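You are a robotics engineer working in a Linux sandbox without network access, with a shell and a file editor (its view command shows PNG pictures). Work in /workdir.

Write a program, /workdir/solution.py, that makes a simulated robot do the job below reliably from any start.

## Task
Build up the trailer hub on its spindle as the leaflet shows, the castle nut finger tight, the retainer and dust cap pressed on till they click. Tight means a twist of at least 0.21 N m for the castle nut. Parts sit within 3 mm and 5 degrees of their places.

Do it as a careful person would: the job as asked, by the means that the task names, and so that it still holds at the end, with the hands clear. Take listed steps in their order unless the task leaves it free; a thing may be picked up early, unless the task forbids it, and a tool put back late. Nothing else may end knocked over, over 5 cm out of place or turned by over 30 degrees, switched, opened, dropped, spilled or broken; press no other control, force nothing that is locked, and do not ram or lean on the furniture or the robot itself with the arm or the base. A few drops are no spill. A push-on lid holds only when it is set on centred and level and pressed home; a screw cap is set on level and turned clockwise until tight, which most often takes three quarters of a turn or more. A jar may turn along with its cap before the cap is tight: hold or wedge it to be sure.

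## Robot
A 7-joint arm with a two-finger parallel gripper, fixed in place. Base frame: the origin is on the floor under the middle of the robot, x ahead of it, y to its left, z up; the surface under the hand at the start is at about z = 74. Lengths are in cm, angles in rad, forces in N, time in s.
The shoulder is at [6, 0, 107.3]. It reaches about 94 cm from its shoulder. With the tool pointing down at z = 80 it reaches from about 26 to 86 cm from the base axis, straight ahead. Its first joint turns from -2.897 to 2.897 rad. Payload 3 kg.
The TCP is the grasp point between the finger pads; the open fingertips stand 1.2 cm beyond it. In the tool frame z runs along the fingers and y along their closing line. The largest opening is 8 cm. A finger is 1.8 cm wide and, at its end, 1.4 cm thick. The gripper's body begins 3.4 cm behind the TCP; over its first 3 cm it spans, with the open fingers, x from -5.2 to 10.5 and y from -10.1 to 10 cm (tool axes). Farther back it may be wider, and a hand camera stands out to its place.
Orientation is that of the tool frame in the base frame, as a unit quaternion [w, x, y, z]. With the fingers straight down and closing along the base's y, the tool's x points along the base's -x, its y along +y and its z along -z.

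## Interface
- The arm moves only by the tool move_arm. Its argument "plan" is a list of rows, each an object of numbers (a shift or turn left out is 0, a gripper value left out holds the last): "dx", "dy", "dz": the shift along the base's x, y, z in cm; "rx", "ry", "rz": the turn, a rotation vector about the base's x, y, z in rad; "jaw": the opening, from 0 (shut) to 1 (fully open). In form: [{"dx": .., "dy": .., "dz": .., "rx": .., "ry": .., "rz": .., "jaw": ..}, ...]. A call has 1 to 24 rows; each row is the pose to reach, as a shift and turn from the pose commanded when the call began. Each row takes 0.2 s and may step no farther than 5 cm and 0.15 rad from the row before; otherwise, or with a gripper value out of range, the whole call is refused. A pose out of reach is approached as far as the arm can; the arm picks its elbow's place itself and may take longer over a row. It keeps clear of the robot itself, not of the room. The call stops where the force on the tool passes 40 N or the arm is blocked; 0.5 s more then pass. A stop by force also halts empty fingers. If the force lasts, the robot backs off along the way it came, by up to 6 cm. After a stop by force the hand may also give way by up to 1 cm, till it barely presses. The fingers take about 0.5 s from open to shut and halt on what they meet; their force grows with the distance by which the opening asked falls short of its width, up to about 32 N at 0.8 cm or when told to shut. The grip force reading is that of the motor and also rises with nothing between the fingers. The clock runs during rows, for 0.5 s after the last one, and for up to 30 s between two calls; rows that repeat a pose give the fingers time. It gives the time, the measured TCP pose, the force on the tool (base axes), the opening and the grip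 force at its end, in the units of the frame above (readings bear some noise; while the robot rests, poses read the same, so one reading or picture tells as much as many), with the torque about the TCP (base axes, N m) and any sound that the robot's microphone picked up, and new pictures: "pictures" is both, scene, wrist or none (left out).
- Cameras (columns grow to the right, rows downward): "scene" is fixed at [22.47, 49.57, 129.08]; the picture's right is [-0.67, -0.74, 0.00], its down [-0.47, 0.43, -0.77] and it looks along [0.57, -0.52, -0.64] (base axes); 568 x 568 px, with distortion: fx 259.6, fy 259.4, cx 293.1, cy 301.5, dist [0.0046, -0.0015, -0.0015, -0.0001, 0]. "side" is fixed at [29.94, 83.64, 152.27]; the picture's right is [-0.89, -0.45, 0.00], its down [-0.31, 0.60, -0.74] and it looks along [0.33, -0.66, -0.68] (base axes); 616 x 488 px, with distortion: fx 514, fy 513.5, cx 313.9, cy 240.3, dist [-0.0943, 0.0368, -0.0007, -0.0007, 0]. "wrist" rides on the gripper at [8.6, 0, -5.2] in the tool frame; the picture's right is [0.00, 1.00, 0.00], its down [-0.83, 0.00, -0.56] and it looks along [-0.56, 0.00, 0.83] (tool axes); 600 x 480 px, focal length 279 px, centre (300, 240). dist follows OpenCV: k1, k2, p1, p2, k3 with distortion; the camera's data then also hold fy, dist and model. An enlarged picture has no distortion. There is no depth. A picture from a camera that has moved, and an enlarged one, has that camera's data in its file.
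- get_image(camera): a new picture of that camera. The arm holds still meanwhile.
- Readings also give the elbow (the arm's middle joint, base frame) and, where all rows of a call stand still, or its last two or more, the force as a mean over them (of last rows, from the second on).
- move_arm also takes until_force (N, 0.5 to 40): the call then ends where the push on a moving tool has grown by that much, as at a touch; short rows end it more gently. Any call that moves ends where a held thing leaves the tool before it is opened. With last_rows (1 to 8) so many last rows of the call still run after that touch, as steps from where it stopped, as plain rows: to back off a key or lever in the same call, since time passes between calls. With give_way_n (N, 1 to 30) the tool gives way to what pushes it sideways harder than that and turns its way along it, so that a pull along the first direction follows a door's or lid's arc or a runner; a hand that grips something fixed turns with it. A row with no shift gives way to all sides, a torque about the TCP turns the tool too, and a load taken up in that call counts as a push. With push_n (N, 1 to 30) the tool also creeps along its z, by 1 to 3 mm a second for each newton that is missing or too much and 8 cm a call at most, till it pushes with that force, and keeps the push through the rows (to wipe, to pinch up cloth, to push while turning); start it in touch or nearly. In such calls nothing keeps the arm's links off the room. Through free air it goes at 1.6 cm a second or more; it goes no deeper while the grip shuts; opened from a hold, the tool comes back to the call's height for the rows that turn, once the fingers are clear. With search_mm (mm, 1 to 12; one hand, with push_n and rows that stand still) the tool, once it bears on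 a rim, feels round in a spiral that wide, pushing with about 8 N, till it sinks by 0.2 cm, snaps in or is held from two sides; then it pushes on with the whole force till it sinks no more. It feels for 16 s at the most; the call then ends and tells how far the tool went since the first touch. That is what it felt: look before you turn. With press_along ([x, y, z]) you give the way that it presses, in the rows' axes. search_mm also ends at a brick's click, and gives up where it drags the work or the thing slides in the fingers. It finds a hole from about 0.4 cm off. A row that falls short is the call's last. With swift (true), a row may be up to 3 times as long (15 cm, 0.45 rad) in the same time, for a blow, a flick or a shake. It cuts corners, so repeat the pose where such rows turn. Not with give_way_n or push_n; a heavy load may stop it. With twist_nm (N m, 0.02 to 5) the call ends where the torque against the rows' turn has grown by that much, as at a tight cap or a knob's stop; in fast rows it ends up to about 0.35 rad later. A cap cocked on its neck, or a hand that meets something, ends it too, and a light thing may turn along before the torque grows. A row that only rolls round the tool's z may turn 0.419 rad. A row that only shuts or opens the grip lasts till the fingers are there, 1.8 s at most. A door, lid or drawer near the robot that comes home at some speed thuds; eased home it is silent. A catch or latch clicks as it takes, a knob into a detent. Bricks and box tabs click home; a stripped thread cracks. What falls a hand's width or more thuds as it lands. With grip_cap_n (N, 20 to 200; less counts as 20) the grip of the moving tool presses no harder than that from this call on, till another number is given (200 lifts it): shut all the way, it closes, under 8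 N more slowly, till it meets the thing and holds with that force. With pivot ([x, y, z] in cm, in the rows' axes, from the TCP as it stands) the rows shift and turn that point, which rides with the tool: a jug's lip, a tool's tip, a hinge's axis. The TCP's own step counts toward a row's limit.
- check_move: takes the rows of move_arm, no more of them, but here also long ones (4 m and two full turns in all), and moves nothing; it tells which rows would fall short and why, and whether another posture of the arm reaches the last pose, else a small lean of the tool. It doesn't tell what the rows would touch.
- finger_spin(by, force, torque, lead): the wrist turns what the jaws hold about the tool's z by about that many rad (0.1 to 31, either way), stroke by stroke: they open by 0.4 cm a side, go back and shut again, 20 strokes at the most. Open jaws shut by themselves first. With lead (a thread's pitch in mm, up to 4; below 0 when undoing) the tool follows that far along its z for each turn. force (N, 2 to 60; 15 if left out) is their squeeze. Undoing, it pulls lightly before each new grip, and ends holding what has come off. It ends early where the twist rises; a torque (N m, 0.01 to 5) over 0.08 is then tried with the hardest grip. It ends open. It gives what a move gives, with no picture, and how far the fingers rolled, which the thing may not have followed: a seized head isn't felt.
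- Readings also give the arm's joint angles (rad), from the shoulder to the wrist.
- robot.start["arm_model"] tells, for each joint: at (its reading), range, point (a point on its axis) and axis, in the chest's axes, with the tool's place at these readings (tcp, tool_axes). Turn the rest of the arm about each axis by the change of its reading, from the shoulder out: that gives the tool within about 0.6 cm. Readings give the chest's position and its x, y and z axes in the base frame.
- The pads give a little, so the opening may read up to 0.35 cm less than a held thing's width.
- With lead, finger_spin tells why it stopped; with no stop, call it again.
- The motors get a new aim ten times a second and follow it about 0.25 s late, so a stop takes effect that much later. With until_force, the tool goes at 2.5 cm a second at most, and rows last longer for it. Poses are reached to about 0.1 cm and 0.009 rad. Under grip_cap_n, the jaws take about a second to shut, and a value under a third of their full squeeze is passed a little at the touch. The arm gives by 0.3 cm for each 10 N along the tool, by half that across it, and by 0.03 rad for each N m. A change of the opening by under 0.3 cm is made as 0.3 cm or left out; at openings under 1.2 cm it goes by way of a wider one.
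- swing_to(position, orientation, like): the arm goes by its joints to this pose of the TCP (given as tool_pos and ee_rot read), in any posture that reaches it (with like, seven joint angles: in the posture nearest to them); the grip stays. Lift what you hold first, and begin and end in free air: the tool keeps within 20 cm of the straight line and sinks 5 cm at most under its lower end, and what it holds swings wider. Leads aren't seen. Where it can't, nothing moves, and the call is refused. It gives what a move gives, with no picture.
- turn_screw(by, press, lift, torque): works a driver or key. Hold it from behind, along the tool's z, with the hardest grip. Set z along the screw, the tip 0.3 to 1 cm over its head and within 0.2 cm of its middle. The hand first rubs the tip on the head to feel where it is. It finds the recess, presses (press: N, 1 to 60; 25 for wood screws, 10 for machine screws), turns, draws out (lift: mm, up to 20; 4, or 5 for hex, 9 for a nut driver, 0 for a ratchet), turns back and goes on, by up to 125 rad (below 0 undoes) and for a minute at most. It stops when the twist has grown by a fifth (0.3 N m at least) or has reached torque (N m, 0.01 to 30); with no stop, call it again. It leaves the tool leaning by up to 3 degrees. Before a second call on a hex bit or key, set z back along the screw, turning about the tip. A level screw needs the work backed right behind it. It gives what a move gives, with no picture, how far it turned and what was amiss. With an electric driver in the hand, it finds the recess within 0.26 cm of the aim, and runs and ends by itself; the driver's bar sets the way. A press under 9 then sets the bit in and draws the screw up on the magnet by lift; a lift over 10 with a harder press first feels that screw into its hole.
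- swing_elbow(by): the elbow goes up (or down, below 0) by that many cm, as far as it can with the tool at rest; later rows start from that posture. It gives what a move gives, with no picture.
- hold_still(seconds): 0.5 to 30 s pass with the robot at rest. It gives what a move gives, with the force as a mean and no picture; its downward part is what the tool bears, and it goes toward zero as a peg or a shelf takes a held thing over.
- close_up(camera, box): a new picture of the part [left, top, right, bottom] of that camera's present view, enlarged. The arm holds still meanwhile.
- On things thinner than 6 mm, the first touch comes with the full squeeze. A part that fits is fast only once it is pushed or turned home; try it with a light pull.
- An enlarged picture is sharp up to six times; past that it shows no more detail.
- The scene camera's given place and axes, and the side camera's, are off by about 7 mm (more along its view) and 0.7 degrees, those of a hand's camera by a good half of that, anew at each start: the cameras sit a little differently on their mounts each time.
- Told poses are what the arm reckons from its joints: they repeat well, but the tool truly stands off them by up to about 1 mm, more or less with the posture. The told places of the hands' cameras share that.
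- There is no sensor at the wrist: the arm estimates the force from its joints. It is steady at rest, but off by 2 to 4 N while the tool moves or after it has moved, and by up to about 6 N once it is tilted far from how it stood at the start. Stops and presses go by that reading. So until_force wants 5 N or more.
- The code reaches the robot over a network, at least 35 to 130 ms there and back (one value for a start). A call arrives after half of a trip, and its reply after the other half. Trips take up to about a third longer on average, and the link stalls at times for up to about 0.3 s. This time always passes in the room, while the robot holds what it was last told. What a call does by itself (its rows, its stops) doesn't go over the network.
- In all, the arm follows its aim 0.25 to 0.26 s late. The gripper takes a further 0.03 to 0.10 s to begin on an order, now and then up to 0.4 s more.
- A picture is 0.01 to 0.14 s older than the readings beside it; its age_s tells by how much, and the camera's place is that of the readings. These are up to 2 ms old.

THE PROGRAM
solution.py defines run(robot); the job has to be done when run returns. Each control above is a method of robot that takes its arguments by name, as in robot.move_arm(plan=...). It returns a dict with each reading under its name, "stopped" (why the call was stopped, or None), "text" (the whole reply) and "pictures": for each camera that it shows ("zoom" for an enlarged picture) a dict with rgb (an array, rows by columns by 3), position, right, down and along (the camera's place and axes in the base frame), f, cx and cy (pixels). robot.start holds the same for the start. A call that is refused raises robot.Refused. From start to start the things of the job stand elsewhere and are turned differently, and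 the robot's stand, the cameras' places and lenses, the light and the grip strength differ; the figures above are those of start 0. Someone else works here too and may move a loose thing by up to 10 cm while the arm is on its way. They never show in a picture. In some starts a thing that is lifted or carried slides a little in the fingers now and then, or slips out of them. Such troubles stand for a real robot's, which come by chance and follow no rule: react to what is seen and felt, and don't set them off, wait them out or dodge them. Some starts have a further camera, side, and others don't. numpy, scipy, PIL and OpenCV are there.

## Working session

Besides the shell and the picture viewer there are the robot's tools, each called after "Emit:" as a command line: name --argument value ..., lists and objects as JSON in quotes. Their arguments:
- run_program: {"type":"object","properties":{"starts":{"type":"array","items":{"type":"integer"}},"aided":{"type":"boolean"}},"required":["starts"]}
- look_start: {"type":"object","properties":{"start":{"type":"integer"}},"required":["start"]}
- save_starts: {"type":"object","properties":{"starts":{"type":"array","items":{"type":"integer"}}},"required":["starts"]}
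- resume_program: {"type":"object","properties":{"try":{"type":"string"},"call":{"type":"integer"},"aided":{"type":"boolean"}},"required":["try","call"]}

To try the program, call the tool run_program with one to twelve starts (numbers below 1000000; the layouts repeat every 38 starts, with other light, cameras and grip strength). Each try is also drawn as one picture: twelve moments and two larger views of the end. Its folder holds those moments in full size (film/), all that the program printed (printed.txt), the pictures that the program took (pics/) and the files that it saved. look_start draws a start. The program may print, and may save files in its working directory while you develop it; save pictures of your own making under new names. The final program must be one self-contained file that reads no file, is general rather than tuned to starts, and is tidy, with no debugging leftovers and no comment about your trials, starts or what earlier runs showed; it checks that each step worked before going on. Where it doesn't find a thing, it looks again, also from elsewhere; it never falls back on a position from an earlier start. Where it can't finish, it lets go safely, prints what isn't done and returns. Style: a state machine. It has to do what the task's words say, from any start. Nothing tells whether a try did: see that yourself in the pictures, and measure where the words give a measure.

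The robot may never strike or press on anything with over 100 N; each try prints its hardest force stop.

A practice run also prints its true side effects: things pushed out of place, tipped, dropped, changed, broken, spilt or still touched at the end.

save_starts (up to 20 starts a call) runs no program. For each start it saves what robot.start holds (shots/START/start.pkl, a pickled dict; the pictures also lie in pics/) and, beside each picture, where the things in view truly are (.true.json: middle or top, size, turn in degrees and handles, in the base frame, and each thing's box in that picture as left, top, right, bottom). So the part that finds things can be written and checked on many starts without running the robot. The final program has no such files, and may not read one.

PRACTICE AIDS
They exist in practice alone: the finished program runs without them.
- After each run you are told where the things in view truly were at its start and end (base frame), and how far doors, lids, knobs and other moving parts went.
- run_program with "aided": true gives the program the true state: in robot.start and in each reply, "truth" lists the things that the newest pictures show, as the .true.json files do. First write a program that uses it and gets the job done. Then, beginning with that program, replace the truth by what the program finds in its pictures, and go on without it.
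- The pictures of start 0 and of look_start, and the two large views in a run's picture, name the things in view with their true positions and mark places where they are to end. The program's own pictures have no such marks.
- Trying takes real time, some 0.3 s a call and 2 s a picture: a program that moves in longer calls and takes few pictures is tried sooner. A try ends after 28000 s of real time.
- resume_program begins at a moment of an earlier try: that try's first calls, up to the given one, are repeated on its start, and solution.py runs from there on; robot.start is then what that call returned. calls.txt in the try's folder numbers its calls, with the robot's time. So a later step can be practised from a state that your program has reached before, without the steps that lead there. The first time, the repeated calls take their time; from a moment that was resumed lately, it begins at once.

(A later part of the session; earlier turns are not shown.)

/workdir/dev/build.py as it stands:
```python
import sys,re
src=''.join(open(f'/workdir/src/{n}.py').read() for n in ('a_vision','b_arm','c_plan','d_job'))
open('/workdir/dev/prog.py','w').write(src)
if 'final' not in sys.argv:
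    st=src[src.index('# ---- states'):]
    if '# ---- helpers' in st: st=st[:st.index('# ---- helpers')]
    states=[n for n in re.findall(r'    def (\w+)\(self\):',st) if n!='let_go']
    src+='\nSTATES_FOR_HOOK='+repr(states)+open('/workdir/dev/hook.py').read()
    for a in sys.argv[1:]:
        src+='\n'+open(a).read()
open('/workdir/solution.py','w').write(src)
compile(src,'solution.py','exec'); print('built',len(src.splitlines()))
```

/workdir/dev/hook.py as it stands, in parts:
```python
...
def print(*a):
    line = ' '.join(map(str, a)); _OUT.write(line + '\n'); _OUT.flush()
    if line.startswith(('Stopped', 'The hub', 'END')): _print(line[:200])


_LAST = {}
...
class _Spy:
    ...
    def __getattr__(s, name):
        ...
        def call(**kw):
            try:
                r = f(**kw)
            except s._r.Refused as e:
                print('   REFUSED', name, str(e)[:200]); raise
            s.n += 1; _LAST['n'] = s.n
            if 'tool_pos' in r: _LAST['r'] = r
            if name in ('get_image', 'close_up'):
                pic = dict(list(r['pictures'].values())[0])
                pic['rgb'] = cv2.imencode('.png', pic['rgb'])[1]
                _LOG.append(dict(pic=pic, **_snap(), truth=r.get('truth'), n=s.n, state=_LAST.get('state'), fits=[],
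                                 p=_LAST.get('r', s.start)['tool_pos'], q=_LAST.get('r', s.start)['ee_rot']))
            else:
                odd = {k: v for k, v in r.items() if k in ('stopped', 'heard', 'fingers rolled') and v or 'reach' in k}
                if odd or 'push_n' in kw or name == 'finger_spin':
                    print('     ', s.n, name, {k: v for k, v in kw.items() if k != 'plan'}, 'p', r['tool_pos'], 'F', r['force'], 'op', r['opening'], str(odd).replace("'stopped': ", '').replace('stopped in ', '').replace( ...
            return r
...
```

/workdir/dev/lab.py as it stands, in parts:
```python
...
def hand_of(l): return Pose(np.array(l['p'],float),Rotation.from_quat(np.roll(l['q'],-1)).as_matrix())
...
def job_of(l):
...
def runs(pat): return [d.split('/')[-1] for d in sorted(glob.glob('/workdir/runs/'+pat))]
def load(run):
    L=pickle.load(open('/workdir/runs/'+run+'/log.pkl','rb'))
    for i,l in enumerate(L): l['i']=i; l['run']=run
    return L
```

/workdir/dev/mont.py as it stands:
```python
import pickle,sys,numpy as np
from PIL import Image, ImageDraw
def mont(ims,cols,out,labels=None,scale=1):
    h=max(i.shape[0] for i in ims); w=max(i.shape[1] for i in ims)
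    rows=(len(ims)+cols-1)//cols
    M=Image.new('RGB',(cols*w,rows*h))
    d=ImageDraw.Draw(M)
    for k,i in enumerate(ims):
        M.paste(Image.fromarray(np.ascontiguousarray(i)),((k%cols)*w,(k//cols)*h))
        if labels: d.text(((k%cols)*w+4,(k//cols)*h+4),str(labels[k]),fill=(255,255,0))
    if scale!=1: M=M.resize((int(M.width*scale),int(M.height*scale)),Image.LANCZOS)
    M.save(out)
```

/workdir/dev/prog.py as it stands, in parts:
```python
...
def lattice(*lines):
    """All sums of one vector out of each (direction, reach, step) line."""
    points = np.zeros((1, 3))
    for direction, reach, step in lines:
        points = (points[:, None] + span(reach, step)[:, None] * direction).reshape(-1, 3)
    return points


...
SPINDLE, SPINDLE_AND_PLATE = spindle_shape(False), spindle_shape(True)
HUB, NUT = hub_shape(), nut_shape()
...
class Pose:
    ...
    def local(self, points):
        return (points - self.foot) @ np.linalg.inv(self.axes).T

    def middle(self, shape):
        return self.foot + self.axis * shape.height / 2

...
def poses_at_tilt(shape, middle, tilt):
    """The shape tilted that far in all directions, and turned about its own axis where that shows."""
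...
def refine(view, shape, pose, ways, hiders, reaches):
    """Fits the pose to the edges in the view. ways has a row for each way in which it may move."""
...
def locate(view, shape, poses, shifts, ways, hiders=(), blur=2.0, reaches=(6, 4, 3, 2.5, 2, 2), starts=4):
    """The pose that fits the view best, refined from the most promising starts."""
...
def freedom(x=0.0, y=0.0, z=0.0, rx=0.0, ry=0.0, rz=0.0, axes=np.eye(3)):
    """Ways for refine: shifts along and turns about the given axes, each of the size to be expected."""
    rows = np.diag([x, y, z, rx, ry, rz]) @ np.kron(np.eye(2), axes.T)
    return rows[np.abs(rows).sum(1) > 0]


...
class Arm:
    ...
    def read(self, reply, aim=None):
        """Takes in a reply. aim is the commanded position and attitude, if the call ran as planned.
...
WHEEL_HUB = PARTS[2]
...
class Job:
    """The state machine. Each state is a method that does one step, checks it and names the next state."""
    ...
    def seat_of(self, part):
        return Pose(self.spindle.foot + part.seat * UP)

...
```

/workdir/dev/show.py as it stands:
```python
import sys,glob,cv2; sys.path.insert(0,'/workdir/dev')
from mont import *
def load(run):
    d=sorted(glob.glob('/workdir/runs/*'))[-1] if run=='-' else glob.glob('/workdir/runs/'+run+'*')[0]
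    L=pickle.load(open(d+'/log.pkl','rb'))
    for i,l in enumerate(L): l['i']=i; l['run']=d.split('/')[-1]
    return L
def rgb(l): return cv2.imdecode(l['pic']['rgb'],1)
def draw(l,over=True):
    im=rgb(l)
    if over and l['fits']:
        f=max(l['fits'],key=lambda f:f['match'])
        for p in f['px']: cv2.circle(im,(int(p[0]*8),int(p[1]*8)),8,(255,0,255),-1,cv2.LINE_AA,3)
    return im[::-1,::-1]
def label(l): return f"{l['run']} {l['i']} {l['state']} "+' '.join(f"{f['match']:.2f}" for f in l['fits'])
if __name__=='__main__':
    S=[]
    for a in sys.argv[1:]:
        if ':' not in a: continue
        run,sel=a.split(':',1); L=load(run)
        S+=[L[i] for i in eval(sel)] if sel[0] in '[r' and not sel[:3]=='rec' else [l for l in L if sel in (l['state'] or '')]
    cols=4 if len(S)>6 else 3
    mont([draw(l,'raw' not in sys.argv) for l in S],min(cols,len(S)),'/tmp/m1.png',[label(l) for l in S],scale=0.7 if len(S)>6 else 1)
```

View /tmp/m1.png

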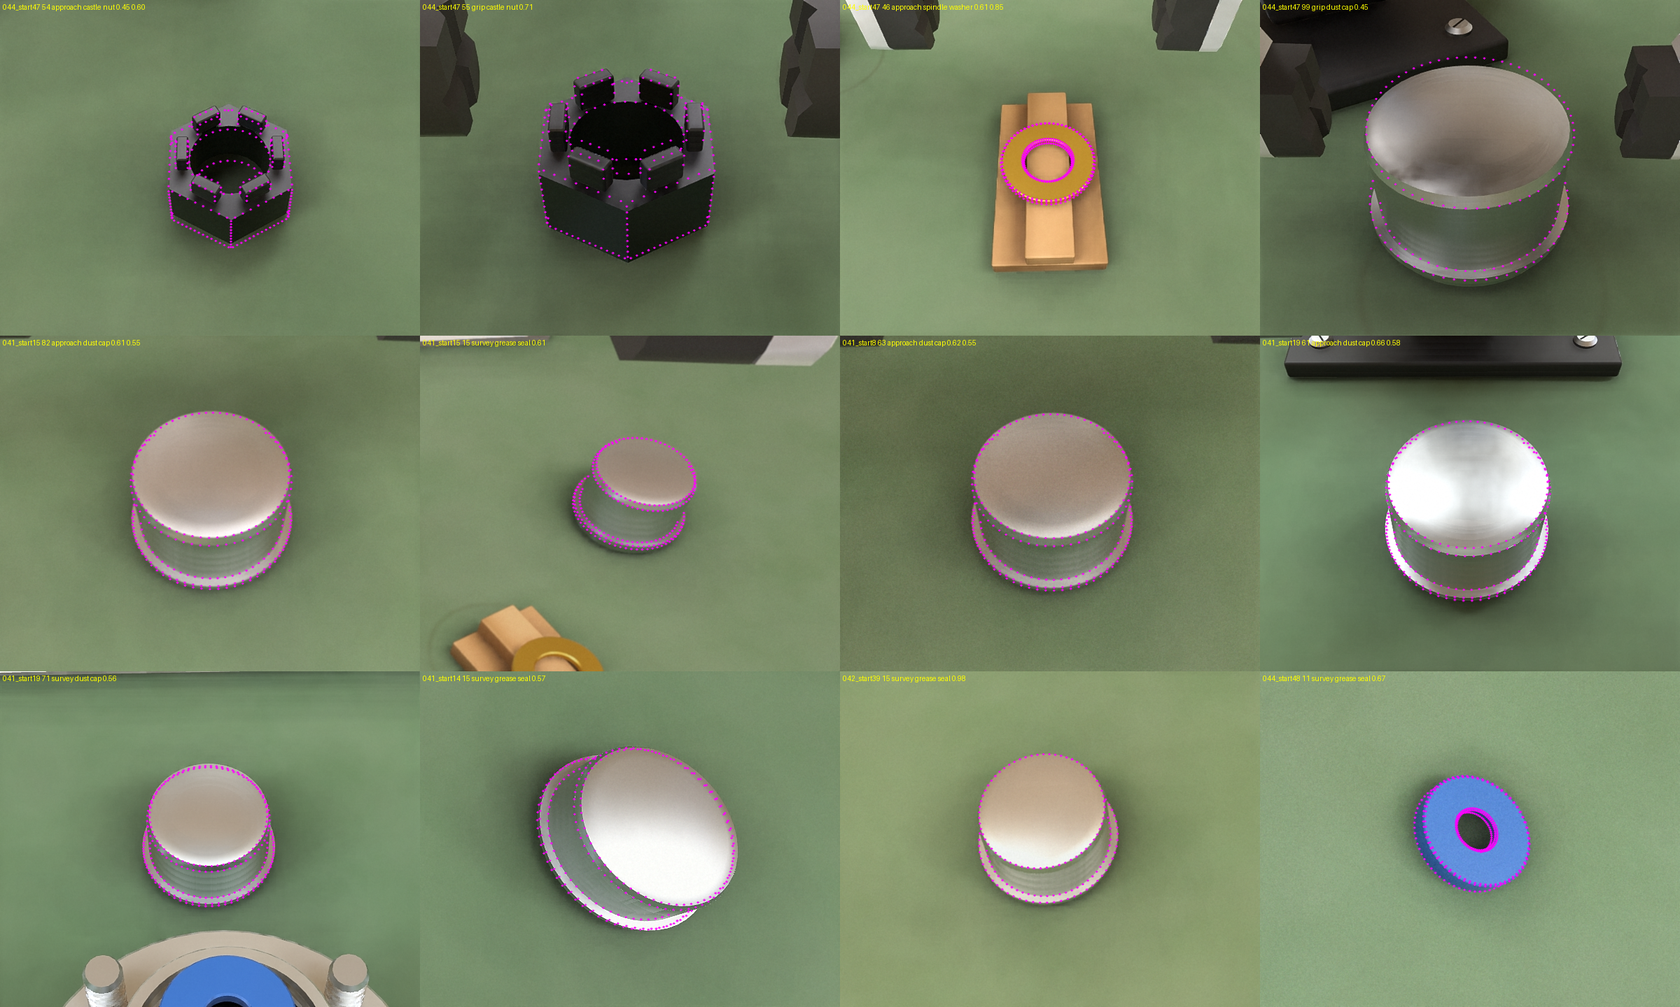

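```bash
cd /workdir && cat > /tmp/a.py <<'EOF'
import sys; sys.path.insert(0,'/workdir/dev')
from lab import *
for r in runs('04[124]*'):
    try: L=load(r)
    except Exception: continue
    S={}
    for l in L:
        for t in l['truth'] or []:
            if t.get('tilt',0) in(0,180): S.setdefault(t['name'],t.get('size'))
    print(r,{k[-4:]:v for k,v in S.items() if k[-4:] in('seal',' nut',' cap',' hub')},[k for k in L[0]['pic'] if k not in('rgb','position','right','down','along')],L[0]['pic']['f'],L[-1]['mount']*[1,1,1,100,100,100])
EOF
python /tmp/a.py; grep -E "^\[|fit\[|fallen" runs/044_start47/dev.txt | sed -n '20,135p' | grep -E "fit|fallen" | cut -c1-130
```

```text
041_start10 {'seal': [4.6, 4.6, 0.9], ' hub': [12.4, 12.4, 8.0], ' nut': [2.9, 3.3, 1.8], ' cap': [5.2, 5.2, 3.3]} ['f', 'cx', 'cy', 'age_s'] 279.0 [-0.13 -0.22  0.14 -0.19 -0.85 -0.61]
041_start14 {'seal': [4.6, 4.6, 0.9], ' hub': [12.4, 12.4, 8.0], ' nut': [2.9, 3.3, 1.8], ' cap': [5.2, 5.2, 3.3]} ['f', 'cx', 'cy', 'age_s'] 279.0 [ 0.12 -0.07  0.47  0.46 -0.35  0.32]
041_start15 {'seal': [4.6, 4.6, 0.9], ' hub': [12.4, 12.4, 8.0], ' nut': [2.9, 3.3, 1.8], ' cap': [5.2, 5.2, 3.3]} ['f', 'cx', 'cy', 'age_s'] 279.0 [-0.29  0.12  0.46 -0.22 -0.66 -0.5 ]
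041_start19 {'seal': [4.6, 4.6, 0.9], ' hub': [12.4, 12.4, 8.0], ' nut': [2.9, 3.3, 1.8], ' cap': [5.2, 5.2, 3.3]} ['f', 'cx', 'cy', 'age_s'] 279.0 [ 0.5  -0.21  0.54 -0.18  0.07  0.5 ]
041_start3 {'seal': [4.6, 4.6, 0.9], ' hub': [12.4, 12.4, 8.0], ' nut': [2.9, 3.3, 1.8], ' cap': [5.2, 5.2, 3.3]} ['f', 'cx', 'cy', 'age_s'] 279.0 [-0.37 -0.11  0.19  0.05  0.6   0.6 ]
041_start8 {'seal': [4.6, 4.6, 0.9], ' hub': [12.4, 12.4, 8.0], ' nut': [2.9, 3.3, 1.8], ' cap': [5.2, 5.2, 3.3]} ['f', 'cx', 'cy', 'age_s'] 279.0 [-0.02 -0.11 -0.98  0.75 -0.22  0.65]
042_start3 {'seal': [4.6, 4.6, 0.9], ' hub': [12.4, 12.4, 8.0], ' nut': [2.9, 3.3, 1.8], ' cap': [5.2, 5.2, 3.3]} ['f', 'cx', 'cy', 'age_s'] 279.0 [-0.37 -0.11  0.19  0.05  0.58  0.59]
042_start38 {'seal': [4.6, 4.6, 0.9], ' hub': [12.4, 12.4, 8.0], ' nut': [2.9, 3.3, 1.8], ' cap': [5.2, 5.2, 3.3]} ['f', 'cx', 'cy', 'age_s'] 279.0 [ 0.14 -0.33  0.12 -0.15  0.08  0.17]
042_start39 {'seal': [4.6, 4.6, 0.9], ' hub': [12.4, 12.4, 8.0], ' nut': [2.9, 3.3, 1.8], ' cap': [5.2, 5.2, 3.3]} ['f', 'cx', 'cy', 'age_s'] 279.0 [-0.11  0.35 -0.16 -0.43  0.31 -0.08]
042_start40 {'seal': [4.6, 4.6, 0.9], ' hub': [12.4, 12.4, 8.0], ' nut': [2.9, 3.3, 1.8], ' cap': [5.2, 5.2, 3.3]} ['f', 'cx', 'cy', 'age_s'] 279.0 [-0.57  0.09  0.41  0.2  -0.31  0.11]
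042_start42 {'seal': [4.6, 4.6, 0.9], ' hub': [12.4, 12.4, 8.0], ' nut': [2.9, 3.3, 1.8], ' cap': [5.2, 5.2, 3.3]} ['f', 'cx', 'cy', 'age_s'] 279.0 [-0.23 -0.15 -0.26 -0.58  0.27  0.27]
042_start43 {'seal': [4.6, 4.6, 0.9], ' hub': [12.4, 12.4, 8.0], ' nut': [2.9, 3.3, 1.8], ' cap': [5.2, 5.2, 3.3]} ['f', 'cx', 'cy', 'age_s'] 279.0 [-0.07  0.07  0.01 -0.19 -0.05  0.8 ]
042_start44 {'seal': [4.6, 4.6, 0.9], ' hub': [12.4, 12.4, 8.0], ' nut': [2.9, 3.3, 1.8], ' cap': [5.2, 5.2, 3.3]} ['f', 'cx', 'cy', 'age_s'] 279.0 [-0.08 -0.09 -0.27 -0.14  0.18  0.11]
042_start45 {'seal': [4.6, 4.6, 0.9], ' hub': [12.4, 12.4, 8.0], ' nut': [2.9, 3.3, 1.8], ' cap': [5.2, 5.2, 3.3]} ['f', 'cx', 'cy', 'age_s'] 279.0 [ 0.43  0.04 -0.01  0.16 -0.7   0.24]
044_start47 {'seal': [4.6, 4.6, 0.9], ' hub': [12.4, 12.4, 8.0], ' nut': [2.9, 3.3, 1.8], ' cap': [5.2, 5.2, 3.3]} ['f', 'cx', 'cy', 'age_s'] 279.0 [-0.15  0.38 -0.09  1.07 -0.78  0.38]
044_start48 {'seal': [4.6, 4.6, 0.9], ' hub': [12.4, 12.4, 8.0], ' nut': [2.9, 3.3, 1.8], ' cap': [5.2, 5.2, 3.3]} ['f', 'cx', 'cy', 'age_s'] 279.0 [-0.22 -0.08  0.87  0.01  0.45  0.17]
044_start49 {'seal': [4.6, 4.6, 0.9], ' hub': [12.4, 12.4, 8.0], ' nut': [2.9, 3.3, 1.8], ' cap': [5.2, 5.2, 3.3]} ['f', 'cx', 'cy', 'age_s'] 279.0 [-0.45 -0.04 -0.05 -0.98 -0.39 -0.37]
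044_start50 {'seal': [4.6, 4.6, 0.9], ' hub': [12.4, 12.4, 8.0], ' nut': [2.9, 3.3, 1.8], ' cap': [5.2, 5.2, 3.3]} ['f', 'cx', 'cy', 'age_s'] 279.0 [-0.09  0.15 -0.24  0.25 -0.54 -0.62]
    fit[18] SEAL [74.36 26.64 73.99] tilt 0.0 m 0.95 err [ 0.16 -0.06  0.04] true tilt 0
    fit[19] SEAL [74.32 26.65 73.93] tilt 0.0 m 0.96 err [ 0.12 -0.05 -0.02] true tilt 0
    fit[20] SEAL [63.19 29.96 90.5 ] tilt 1.4 m 0.95 err [ 0.19 -0.03 -0.15] true tilt 0
    fit[21] SEAL [63.14 29.93 77.83] tilt 0.2 m 0.85 err [ 0.14 -0.07  0.08] true tilt 0
    fit[23] NARROW_END_UP [48.76 57.92 73.99] tilt 0.0 m 0.91 err [0.16 0.02 0.04] true tilt 0
    fit[24] NARROW_END_UP [48.73 57.94 73.94] tilt 0.0 m 0.95 err [ 0.13  0.04 -0.01] true tilt 0
    fit[26] NARROW_END_UP [48.8  57.82 74.01] tilt 0.0 m 0.92 err [ 0.4  -0.28  0.06] true tilt 0
    fit[27] NARROW_END_UP [48.64 58.05 74.  ] tilt 0.0 m 0.92 err [ 0.24 -0.05  0.05] true tilt 0
    fit[28] NARROW_END_UP [48.6  58.05 73.86] tilt 0.0 m 0.97 err [ 0.2  -0.05 -0.09] true tilt 0
    fit[30] NARROW_END_UP [48.79 57.81 74.01] tilt 0.0 m 0.92 err [ 0.39 -0.29  0.06] true tilt 0
    fit[31] NARROW_END_UP [48.61 58.08 73.99] tilt 0.0 m 0.94 err [ 0.21 -0.02  0.04] true tilt 0
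    fit[32] NARROW_END_UP [48.6  58.06 73.96] tilt 0.0 m 0.97 err [ 0.2  -0.04  0.01] true tilt 0
    fit[33] NARROW_END_UP [63.23 29.97 90.55] tilt 0.3 m 0.96 err [ 0.13 -0.03 -0.1 ] true tilt 0
    fit[34] NARROW_END_UP [63.12 29.94 78.75] tilt 0.2 m 0.98 err [ 0.12 -0.06  0.  ] true tilt 0
    fit[36] HUB [70.31 46.98 73.98] tilt 0.0 m 0.88 err [ 0.21 -0.02 -0.02] true tilt 0
    fit[37] HUB [70.32 46.99 73.97] tilt 0.0 m 0.91 err [ 0.22 -0.01 -0.03] true tilt 0
    fit[38] HUB [63.09 29.94 90.09] tilt 0.3 m 0.95 err [ 0.11 -0.06 -0.11] true tilt 0
    fit[39] HUB [63.18 29.94 78.3 ] tilt 0.1 m 0.88 err [ 0.18 -0.05 -0.1 ] true tilt 0
    fit[41] WIDE_END_UP [53.98 15.03 73.94] tilt 0.0 m 0.89 err [ 0.08 -0.07 -0.11] true tilt 180
    fit[42] WIDE_END_UP [53.98 15.05 73.88] tilt 0.0 m 0.92 err [ 0.08 -0.05 -0.17] true tilt 180
    fit[43] WIDE_END_UP [63.08 29.96 90.19] tilt 0.3 m 0.93 err [ 0.19 -0.05 -0.06] true tilt 180
    fit[44] WIDE_END_UP [63.18 30.   84.18] tilt 0.2 m 0.97 err [ 0.18 -0.   -0.07] true tilt 180
    fit[46] WASHER [51.02  4.93 75.56] tilt 0.0 m 0.61 err [-0.18  0.03  0.01] true tilt 0
    fallen[46] WASHER [51.1   4.9  75.44] tilt 0.0 m 0.85 err [-0.1  -0.   -0.11] true tilt 0
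    fit[47] WASHER [51.14  4.9  75.31] tilt 0.0 m 0.94 err [-0.06  0.   -0.24] true tilt 0
    fit[48] WASHER [63.19 29.98 91.23] tilt 0.9 m 0.96 err [ 0.09 -0.12 -0.32] true tilt 1
    fit[49] WASHER [63.01 29.97 85.41] tilt 0.2 m 0.95 err [ 0.01 -0.03 -0.34] true tilt 0
    fit[51] NUT [75.57 19.34 73.98] tilt 0.0 m 0.48 err [ 0.07 -0.16 -0.03] true tilt 0
    fallen[51] NUT [75.48 19.22 73.87] tilt 5.2 m 0.51 err [ 0.01 -0.21 -0.14] true tilt 0
    fit[53] NUT [75.07 19.15 74.  ] tilt 0.0 m 0.95 err [-0.43 -0.35 -0.01] true tilt 0
    fit[54] NUT [75.6  19.32 73.98] tilt 0.0 m 0.45 err [ 0.1  -0.18 -0.03] true tilt 0
    fallen[54] NUT [75.66 19.28 73.75] tilt 5.1 m 0.60 err [ 0.1  -0.17 -0.27] true tilt 0
    fit[55] NUT [75.5  19.43 73.55] tilt 3.9 m 0.71 err [-0.04 -0.02 -0.46] true tilt 0
    fit[56] NUT [63.21 30.03 90.35] tilt 0.7 m 0.93 err [ 0.02 -0.08 -0.36] true tilt 1
    fit[57] NUT [63.05 29.96 85.68] tilt 0.1 m 0.94 err [ 0.05 -0.04 -0.33] true tilt 0
    fit[59] RETAINER [39.33 20.08 73.93] tilt 0.0 m 0.88 err [-0.07 -0.02 -0.05] true tilt 0
    fit[60] RETAINER [39.36 20.09 73.78] tilt 0.0 m 0.95 err [-0.04 -0.01 -0.2 ] true tilt 0
    fit[61] RETAINER [63.2  29.97 90.64] tilt 0.4 m 0.97 err [ 0.   -0.03 -0.34] true tilt 0
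    fit[62] RETAINER [62.99 29.94 87.19] tilt 0.3 m 0.93 err [-0.01 -0.06 -0.29] true tilt 0
    fit[64] CAP [63.02 16.52 73.98] tilt 0.0 m 0.58 err [ 0.02 -0.18 -0.02] true tilt 0
    fallen[64] CAP [63.18 16.06 74.27] tilt 5.5 m 0.44 err [ 0.04 -0.58  0.26] true tilt 0
    fit[66] CAP [62.64 16.5  73.99] tilt 0.0 m 1.00 err [-0.36 -0.2  -0.01] true tilt 0
```

```bash
cd /workdir && sed -n '/approach outer/,/approach castle/p' runs/044_start47/dev.txt | cut -c1-220; python dev/show.py "044_start47:[40,43,44,45,46,47,48,49,50]" raw
```

```text
[123] t=183.1 approach outer bearing p [ 39.16  30.21 110.04] op 7.99
    fit[41] WIDE_END_UP [53.98 15.03 73.94] tilt 0.0 m 0.89 err [ 0.08 -0.07 -0.11] true tilt 180
    grasp roll 0.26 tilt -0.00 shift [0.   0.   1.05] cost 0.1 direct True
[127] t=189.9 grip outer bearing p [53.7  14.92 82.87] op 6.4
    fit[42] WIDE_END_UP [53.98 15.05 73.88] tilt 0.0 m 0.92 err [ 0.08 -0.05 -0.17] true tilt 180
[133] t=198.7 carry outer bearing p [53.97 15.07 77.74] op 4.29 held [0.04 0.   1.85] [ 0.   -0.01 -1.  ]
    fit[43] WIDE_END_UP [63.08 29.96 90.19] tilt 0.3 m 0.93 err [ 0.19 -0.05 -0.06] true tilt 180
[136] t=202.0 put_on outer bearing p [63.12 29.97 92.04] op 4.29 held [0.03 0.   1.85] [ 0. -0. -1.]
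[138] t=206.8 release outer bearing p [63.24 30.   87.73] op 4.29 held [0.03 0.   1.85] [ 0. -0. -1.]
[139] t=207.8 inspect outer bearing p [63.16 29.98 87.64] op 6.7
    fit[44] WIDE_END_UP [63.18 30.   84.18] tilt 0.2 m 0.97 err [ 0.18 -0.   -0.07] true tilt 180
[142] t=209.9 survey outer bearing p [63.18 29.98 94.03] op 6.7
[144] t=212.5 choose outer bearing p [ 39.15  30.14 110.03] op 6.7
[144] t=212.5 approach spindle washer p [ 39.15  30.14 110.03] op 6.7
    fit[46] WASHER [51.02  4.93 75.56] tilt 0.0 m 0.61 err [-0.18  0.03  0.01] true tilt 0
    fallen[46] WASHER [51.1   4.9  75.44] tilt 0.0 m 0.85 err [-0.1  -0.   -0.11] true tilt 0
    grasp roll -0.40 tilt -0.00 shift [0.  0.  0.8] cost 0.1 direct True
[148] t=218.0 grip spindle washer p [50.87  4.95 83.55] op 5.81
    fit[47] WASHER [51.14  4.9  75.31] tilt 0.0 m 0.94 err [-0.06  0.   -0.24] true tilt 0
[154] t=233.3 carry spindle washer p [51.05  4.93 78.17] op 3.7 held [-0.02  0.    0.9 ] [ 0. -0. -1.]
    fit[48] WASHER [63.19 29.98 91.23] tilt 0.9 m 0.96 err [ 0.09 -0.12 -0.32] true tilt 1
[157] t=237.2 put_on spindle washer p [63.16 29.98 92.12] op 3.63 held [-0.02 -0.02  0.89] [-0.   -0.02 -1.  ]
[159] t=241.6 release spindle washer p [63.13 29.96 87.7 ] op 3.63 held [-0.02 -0.02  0.89] [-0.   -0.02 -1.  ]
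[160] t=242.5 inspect spindle washer p [63.13 29.96 87.71] op 6.11
    fit[49] WASHER [63.01 29.97 85.41] tilt 0.2 m 0.95 err [ 0.01 -0.03 -0.34] true tilt 0
[163] t=244.6 survey spindle washer p [63.17 29.96 94.12] op 6.11
[165] t=247.2 choose spindle washer p [ 39.19  30.19 109.99] op 6.11
[165] t=247.2 approach castle nut p [ 39.19  30.19 109.99] op 6.11
```

View /tmp/m1.png

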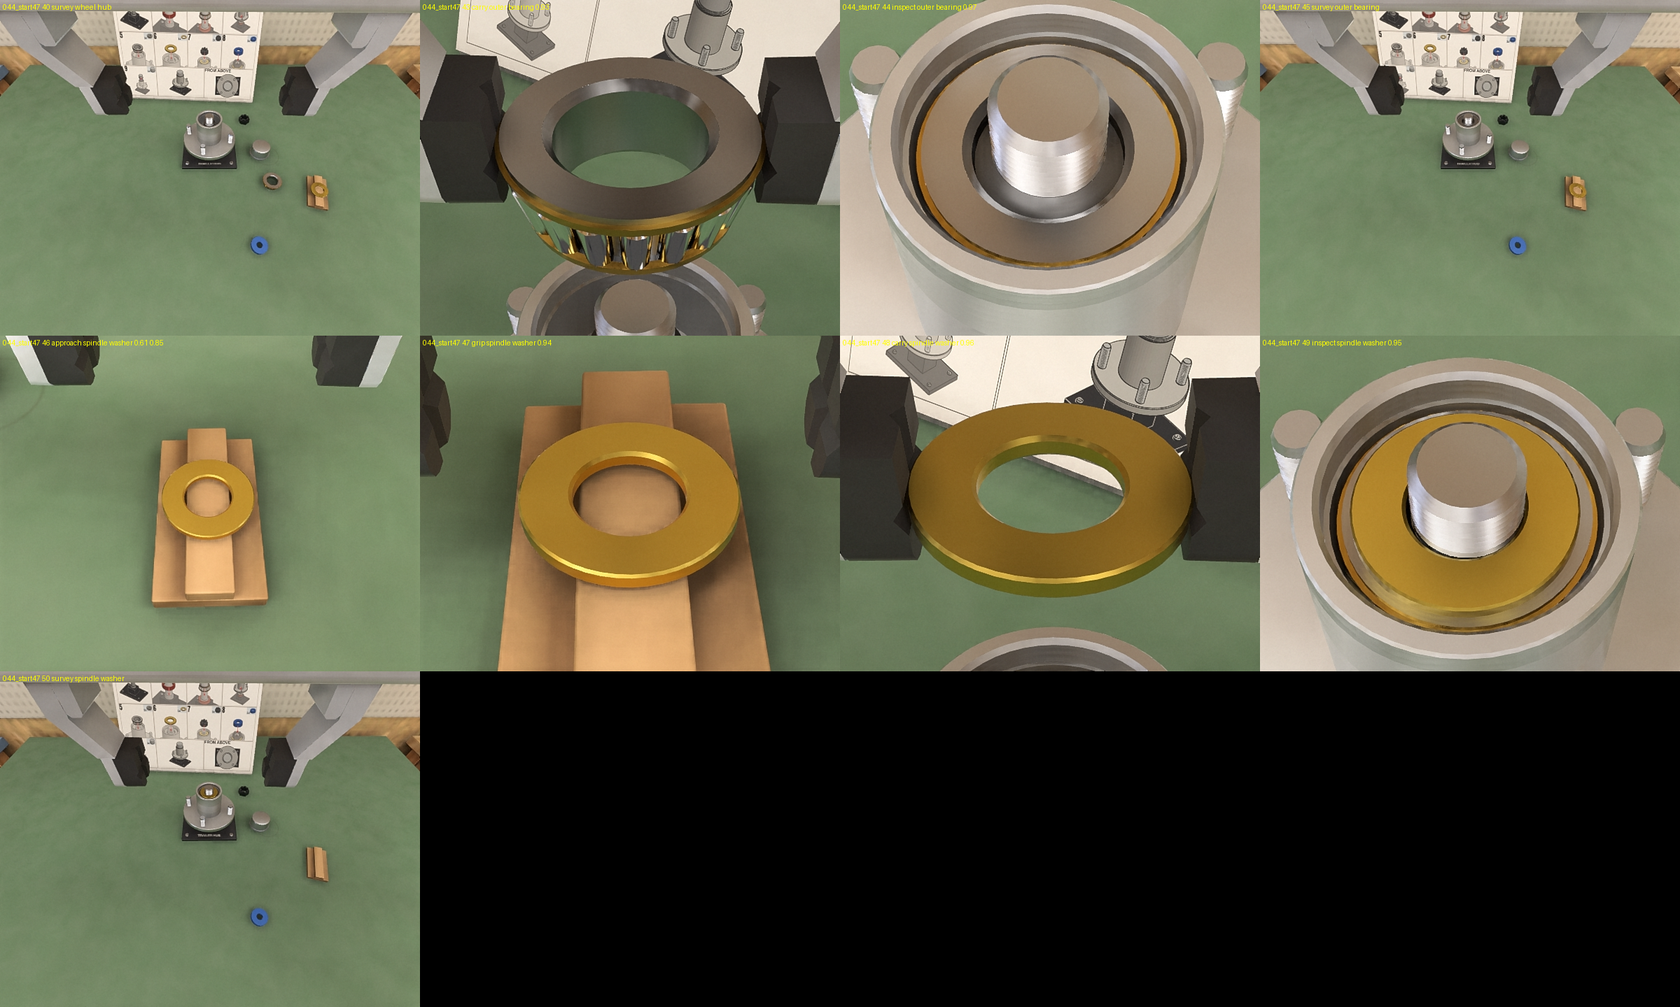

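```bash
cd /workdir && cat > dev/t_drift.py <<'EOF'
import sys,glob,re,collections
import numpy as np
for d in sorted(glob.glob('/workdir/runs/'+(sys.argv[1] if len(sys.argv)>1 else '04[1-9]')+'*')):
    try: T=open(d+'/dev.txt').read().splitlines()
    except OSError: continue
    st='';out={}
    for l in T:
        m=re.match(r'\[(\w+)\] t=\S+ (\w+) ?(.*?) p \[',l)
        if m: st=m.group(2); continue
        m=re.match(r'\s+fit\[(\d+)\] (\w+) .* m (\S+) err \[(.*?)\] true tilt (\d+)',l)
        if m and st in('carry','inspect') and float(m.group(3))>0.7:
            out[st,m.group(2)]=np.array(m.group(4).split(),float)
    N=['SEAL','NARROW_END_UP','HUB','WIDE_END_UP','WASHER','NUT','RETAINER','CAP']
    print(d.split('/')[-1][:12].ljust(12),' | '.join(' '.join(f"{out[s,n][2]*10:4.1f}" if (s,n) in out else '   .' for n in N) for s in('carry','inspect')))
EOF
python dev/t_drift.py
```

```text
041_start10  -0.8 -0.3 -0.9 -0.0 -0.5 -0.4 -0.2  0.0 |  0.7  0.7 -0.6 -0.1  0.0  0.2  0.1  0.3
041_start14  -0.4 -0.7 -0.9 -0.7 -0.2 -0.8 -0.0 -0.4 |  1.2  0.5 -0.6 -0.2 -0.1  0.0 -0.3  1.2
041_start15  -0.8 -0.1 -0.7 -0.6 -0.5 -0.6 -1.1 -0.6 |  1.0  0.6 -0.8 -0.3 -0.2 -0.6 -0.1  0.9
041_start19   0.1 -0.1 -0.4 -0.4 -0.2 -1.1 -0.0 -0.8 |  1.3  0.4 -0.9 -0.5 -0.2 -0.0 -0.3  1.2
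041_start3    0.7 -0.5 -0.9 -0.1 -0.4    .    .    . |  1.0  0.3 -0.8 -0.5 -0.1    .    .    .
041_start8    0.6 -0.7 -0.9 -0.6 -0.4 -1.1 -1.1 -0.4 |  1.3 -0.5 -0.9 -0.3 -0.5 -0.8  0.2  1.1
042_start3    0.9 -0.8 -0.7 -0.5 -0.5 -1.1 -0.8 -0.7 |  0.9  0.5 -0.8 -0.6 -0.6 -0.4 -0.0 -0.3
042_start38  -0.9 -1.3 -0.3 -0.7 -1.0 -1.2 -0.5 -1.9 |  0.7 -0.2 -1.0 -0.9 -0.4 -0.6 -0.3 -0.4
042_start39  -0.9 -1.1 -0.5 -0.4 -0.6 -0.6 -0.8 -1.4 |  1.0 -0.4 -1.0 -0.5 -0.4 -0.7 -0.2 -0.5
042_start40  -0.5 -0.4    .    .    .    .    .    . |  1.4  0.6    .    .    .    .    .    .
042_start42  -1.2 -1.1 -1.2 -0.6 -1.2 -1.6 -0.8 -1.9 |  0.9 -0.1 -1.3 -1.1 -0.7 -1.3 -0.3 -1.0
042_start43   0.3 -0.5 -0.3 -0.6 -0.8 -1.0 -0.4 -0.7 |  1.3  0.5 -0.7 -0.7 -0.3 -0.4 -0.4    .
042_start44  -1.2 -1.1 -1.0 -1.3 -0.6 -1.2 -1.2 -0.9 |  1.2  0.4 -1.1 -0.7 -0.3 -0.8 -0.2 -0.5
042_start45  -1.2 -0.3 -0.8 -1.4 -1.0 -0.9 -0.5 -1.5 |  1.1  1.0 -0.8 -0.8 -0.1 -0.2 -0.4 -1.3
044_start47  -1.5 -1.0 -1.1 -0.6 -3.2 -3.6 -3.4    . |  0.8  0.0 -1.0 -0.7 -3.4 -3.3 -2.9    .
044_start48  -0.7 -0.6 -0.3 -0.4 -0.4 -1.3 -0.2 -1.5 |  0.8  0.3 -0.9 -0.5 -0.9 -0.8 -0.2 -0.7
044_start49  -0.9    .    .    .    .    .    .    . |    .    .    .    .    .    .    .    .
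044_start50  -0.9 -0.6 -1.2 -1.5 -0.9 -1.5 -1.8 -1.9 |  0.7  0.6 -1.2 -0.6 -0.7 -1.3 -0.7 -1.2
```

```bash
cd /workdir && cat > /tmp/a.py <<'EOF'
import sys; sys.path.insert(0,'/workdir/dev')
from lab import *
L=load('044_start47')
for i in (21,34,39,44,49,57,62):
    j,v=job_of(L[i])
    hid=[(SPINDLE.inside,j.spindle)]
    seat=j.seat_of(WHEEL_HUB)
    p=locate(v,HUB,poses_at_tilt(HUB,seat.middle(HUB),0.),lattice(*[(w,0.5,0.08) for w in np.eye(3)]),freedom(.3,.3,.3,.01,.01,.05),hid)
    print(i,L[i]['state'],'hub',p.foot,round(p.match,2),'f',round(v.f,1),v.centre,'cam',hand_of(L[i]).local(v.told[0]),'p',L[i]['p'])
for i in [l['i'] for l in L if l['pic']['f']<280][:14]:
    j,v=job_of(L[i]) if 'mount' in L[i] else (None,None)
    if not j: continue
    hid=[(HUB.inside,j.seat_of(WHEEL_HUB))] if WHEEL_HUB in j.fitted else []
    p=refine(v,SPINDLE_AND_PLATE,j.spindle,freedom(.5,.5,0,0,0,.01),hid,(3,2,2,1.5))
    print(i,L[i]['state'],p.foot,round(p.match,2),L[i]['p'])
EOF
python /tmp/a.py
```

```text
21 inspect grease seal hub [63.76 30.58 78.11] 0.08 f 1674.1 [281.5 617.5] cam [ 8.6  -0.03 -5.09] p [63.11, 29.98, 94.14]
34 inspect inner bearing hub [63.73 30.24 78.55] 0.02 f 1674.1 [281.5 581.5] cam [ 8.62 -0.01 -5.1 ] p [63.17, 29.95, 94.09]
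39 inspect wheel hub hub [63.19 29.94 78.29] 0.88 f 643.9 [290.3 368.7] cam [ 8.59 -0.02 -5.13] p [63.19, 29.95, 94.12]
44 inspect outer bearing hub [63.19 29.99 78.3 ] 0.91 f 1395.1 [274.5 329.5] cam [ 8.6   0.01 -5.14] p [63.18, 29.98, 94.03]
49 inspect spindle washer hub [63.04 29.94 78.04] 0.9 f 1395.1 [274.5 309.5] cam [ 8.61  0.01 -5.09] p [63.17, 29.96, 94.12]
57 inspect castle nut hub [63.06 29.95 78.02] 0.85 f 1395.1 [274.5 264.5] cam [ 8.58  0.01 -5.13] p [63.16, 29.96, 94.08]
62 inspect nut retainer hub [63.04 29.97 78.05] 0.52 f 1395.1 [274.5 194.5] cam [ 8.61  0.02 -5.13] p [63.14, 30.0, 94.1]
9 survey grease seal [62.93 29.71 74.  ] 0.74 [39.16, 30.18, 110.0]
22 survey grease seal [62.88 29.73 74.  ] 0.97 [39.17, 30.19, 110.0]
25 survey inner bearing [62.84 29.71 74.  ] 0.83 [39.14, 30.21, 109.98]
29 survey inner bearing [62.88 29.72 74.  ] 0.78 [39.13, 30.26, 110.02]
35 survey inner bearing [62.88 29.74 74.  ] 0.91 [39.1, 30.19, 109.98]
40 survey wheel hub [63.17 29.72 74.  ] 0.76 [39.16, 30.21, 110.04]
45 survey outer bearing [62.85 29.7  74.  ] 0.9 [39.15, 30.14, 110.03]
50 survey spindle washer [62.74 29.74 74.  ] 0.88 [39.19, 30.19, 109.99]
52 survey castle nut [62.91 29.75 74.  ] 0.59 [39.11, 30.23, 109.96]
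58 survey castle nut [62.76 29.7  74.  ] 0.74 [39.13, 30.21, 110.03]
63 survey nut retainer [62.99 29.73 74.  ] 0.69 [39.15, 30.21, 110.0]
65 survey dust cap [63.04 29.75 74.  ] 0.75 [39.15, 30.21, 110.0]
```

```bash
cd /workdir && cat > /tmp/a.py <<'EOF'
import sys; sys.path.insert(0,'/workdir/dev')
from lab import *
L=load('044_start47')
W=[l for l in L if l['pic']['f']<280]
for l in W[:18]: print(l['i'],l.get('opening'),l['state'])
a,b=rgb(L[45]),rgb(L[65])
c=rgb(L[35]); 
mont([x[::-1,::-1] for x in (a,b,cv2.absdiff(a,b)*3,rgb(L[22]),rgb(L[35]),cv2.absdiff(c,a)*3)],3,'/tmp/m1.png',['45','65','diff 45-65','22','35','diff 35-45'])
EOF
python /tmp/a.py
```

```text
0 None None
1 None find_spindle grease seal
9 7.99 survey grease seal
22 6.93 survey grease seal
25 6.7 survey inner bearing
29 6.7 survey inner bearing
35 6.77 survey inner bearing
40 7.99 survey wheel hub
45 6.7 survey outer bearing
50 6.11 survey spindle washer
52 4.92 survey castle nut
58 5.21 survey castle nut
63 5.61 survey nut retainer
65 6.7 survey dust cap
68 6.7 survey dust cap
71 6.7 survey dust cap
74 6.7 survey dust cap
77 6.7 survey dust cap
```

View /tmp/m1.png

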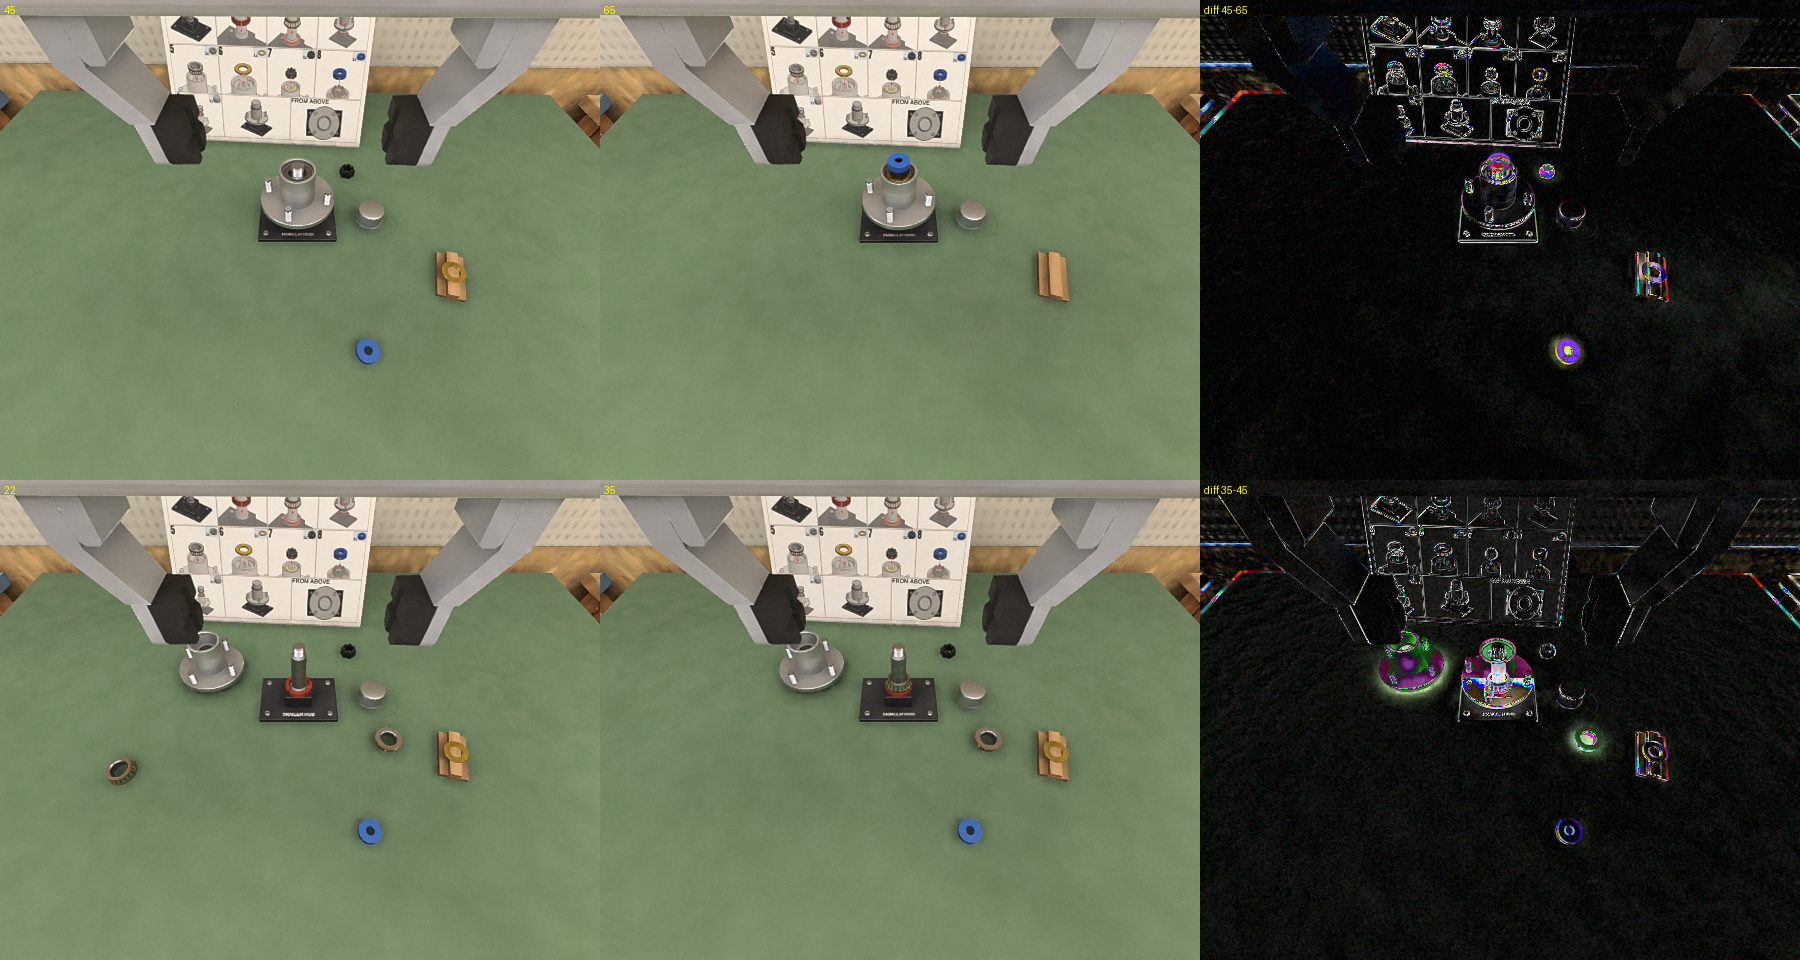

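```bash
cd /workdir && cat dev/x_lib.py | head -40; python - <<'EOF'
s=open('/workdir/dev/hook.py').read()
s=s.replace("p=_LAST.get('r', s.start)['tool_pos'],","joints={k: v for k, v in _LAST.get('r', s.start).items() if 'joint' in k or 'elbow' in k or k == 'time'}, p=_LAST.get('r', s.start)['tool_pos'],")
open('/workdir/dev/hook.py','w').write(s)
EOF
cat > /tmp/o.py <<'EOF'
_insp=Job.inspect
def _i(self):
    r=_insp(self)
    return r if len(self.todo)>3 else None
Job.inspect=_i
EOF
python dev/build.py /tmp/o.py
```

```text
class X:
    def __init__(s,robot):
        s.r=robot; s.arm=Arm(robot); s.n=0
    def truth(s,name,near=None,save=None):
        rep=s.r.get_image(camera='wrist')
        if save: cv2.imwrite(save+'.png',rep['pictures']['wrist']['rgb'][::-1,::-1,::-1])
        ts=[t for t in rep['truth'] if name in t['name'] and 'rest' not in t['name']]
        if not ts: return None
        near=s.arm.position if near is None else near
        t=min(ts,key=lambda t:level_distance(np.array(t['centre']),near))
        return np.array(t['centre']),t['tilt'],t['yaw']
built 1490
```

Emit:
run_program --starts '[47]' --aided true

```text
start 47: the program ran to its end; ended at 204 s after 133 calls; force stops 0; side effects: none; picture: runs/045_start47/film.png
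truly, at the start (base frame, cm): grease seal middle [74.2, 26.7, 74.4], turned 87.0 degrees; taper bearing middle [48.6, 57.9, 74.7], turned -169.0 degrees; wheel hub middle [70.1, 47.0, 78.0], turned -163.0 degrees; taper bearing middle [53.9, 15.1, 74.8], turned 56.0 degrees; spindle washer middle [51.2, 4.9, 75.7], turned 75.0 degrees; castle nut middle [75.5, 19.5, 74.9], turned -138.0 degrees; nut retainer middle [39.4, 20.1, 74.5], turned -133.0 degrees; dust cap middle [63.0, 16.7, 75.6], turned 153.0 degrees
truly, at the end (base frame, cm): grease seal middle [63.0, 30.0, 78.2], turned -21.0 degrees; taper bearing middle [63.0, 30.0, 79.5], turned 159.0 degrees; wheel hub middle [63.0, 30.0, 82.4], turned -156.0 degrees; taper bearing middle [63.0, 30.1, 85.0], turned 44.0 degrees; spindle washer middle [62.9, 30.0, 85.9], turned 118.0 degrees; castle nut middle [75.5, 19.5, 74.9], turned -138.0 degrees; nut retainer middle [39.4, 20.1, 74.5], turned -133.0 degrees; dust cap middle [63.0, 16.7, 75.6], turned 153.0 degrees; leaflet middle [94.9, 36.2, 87.3], turned -94.0 degrees; washer rest middle [51.2, 4.9, 74.8], turned -15.0 degrees
END t 204.2 calls 133 pictures 42 cpu 30
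```

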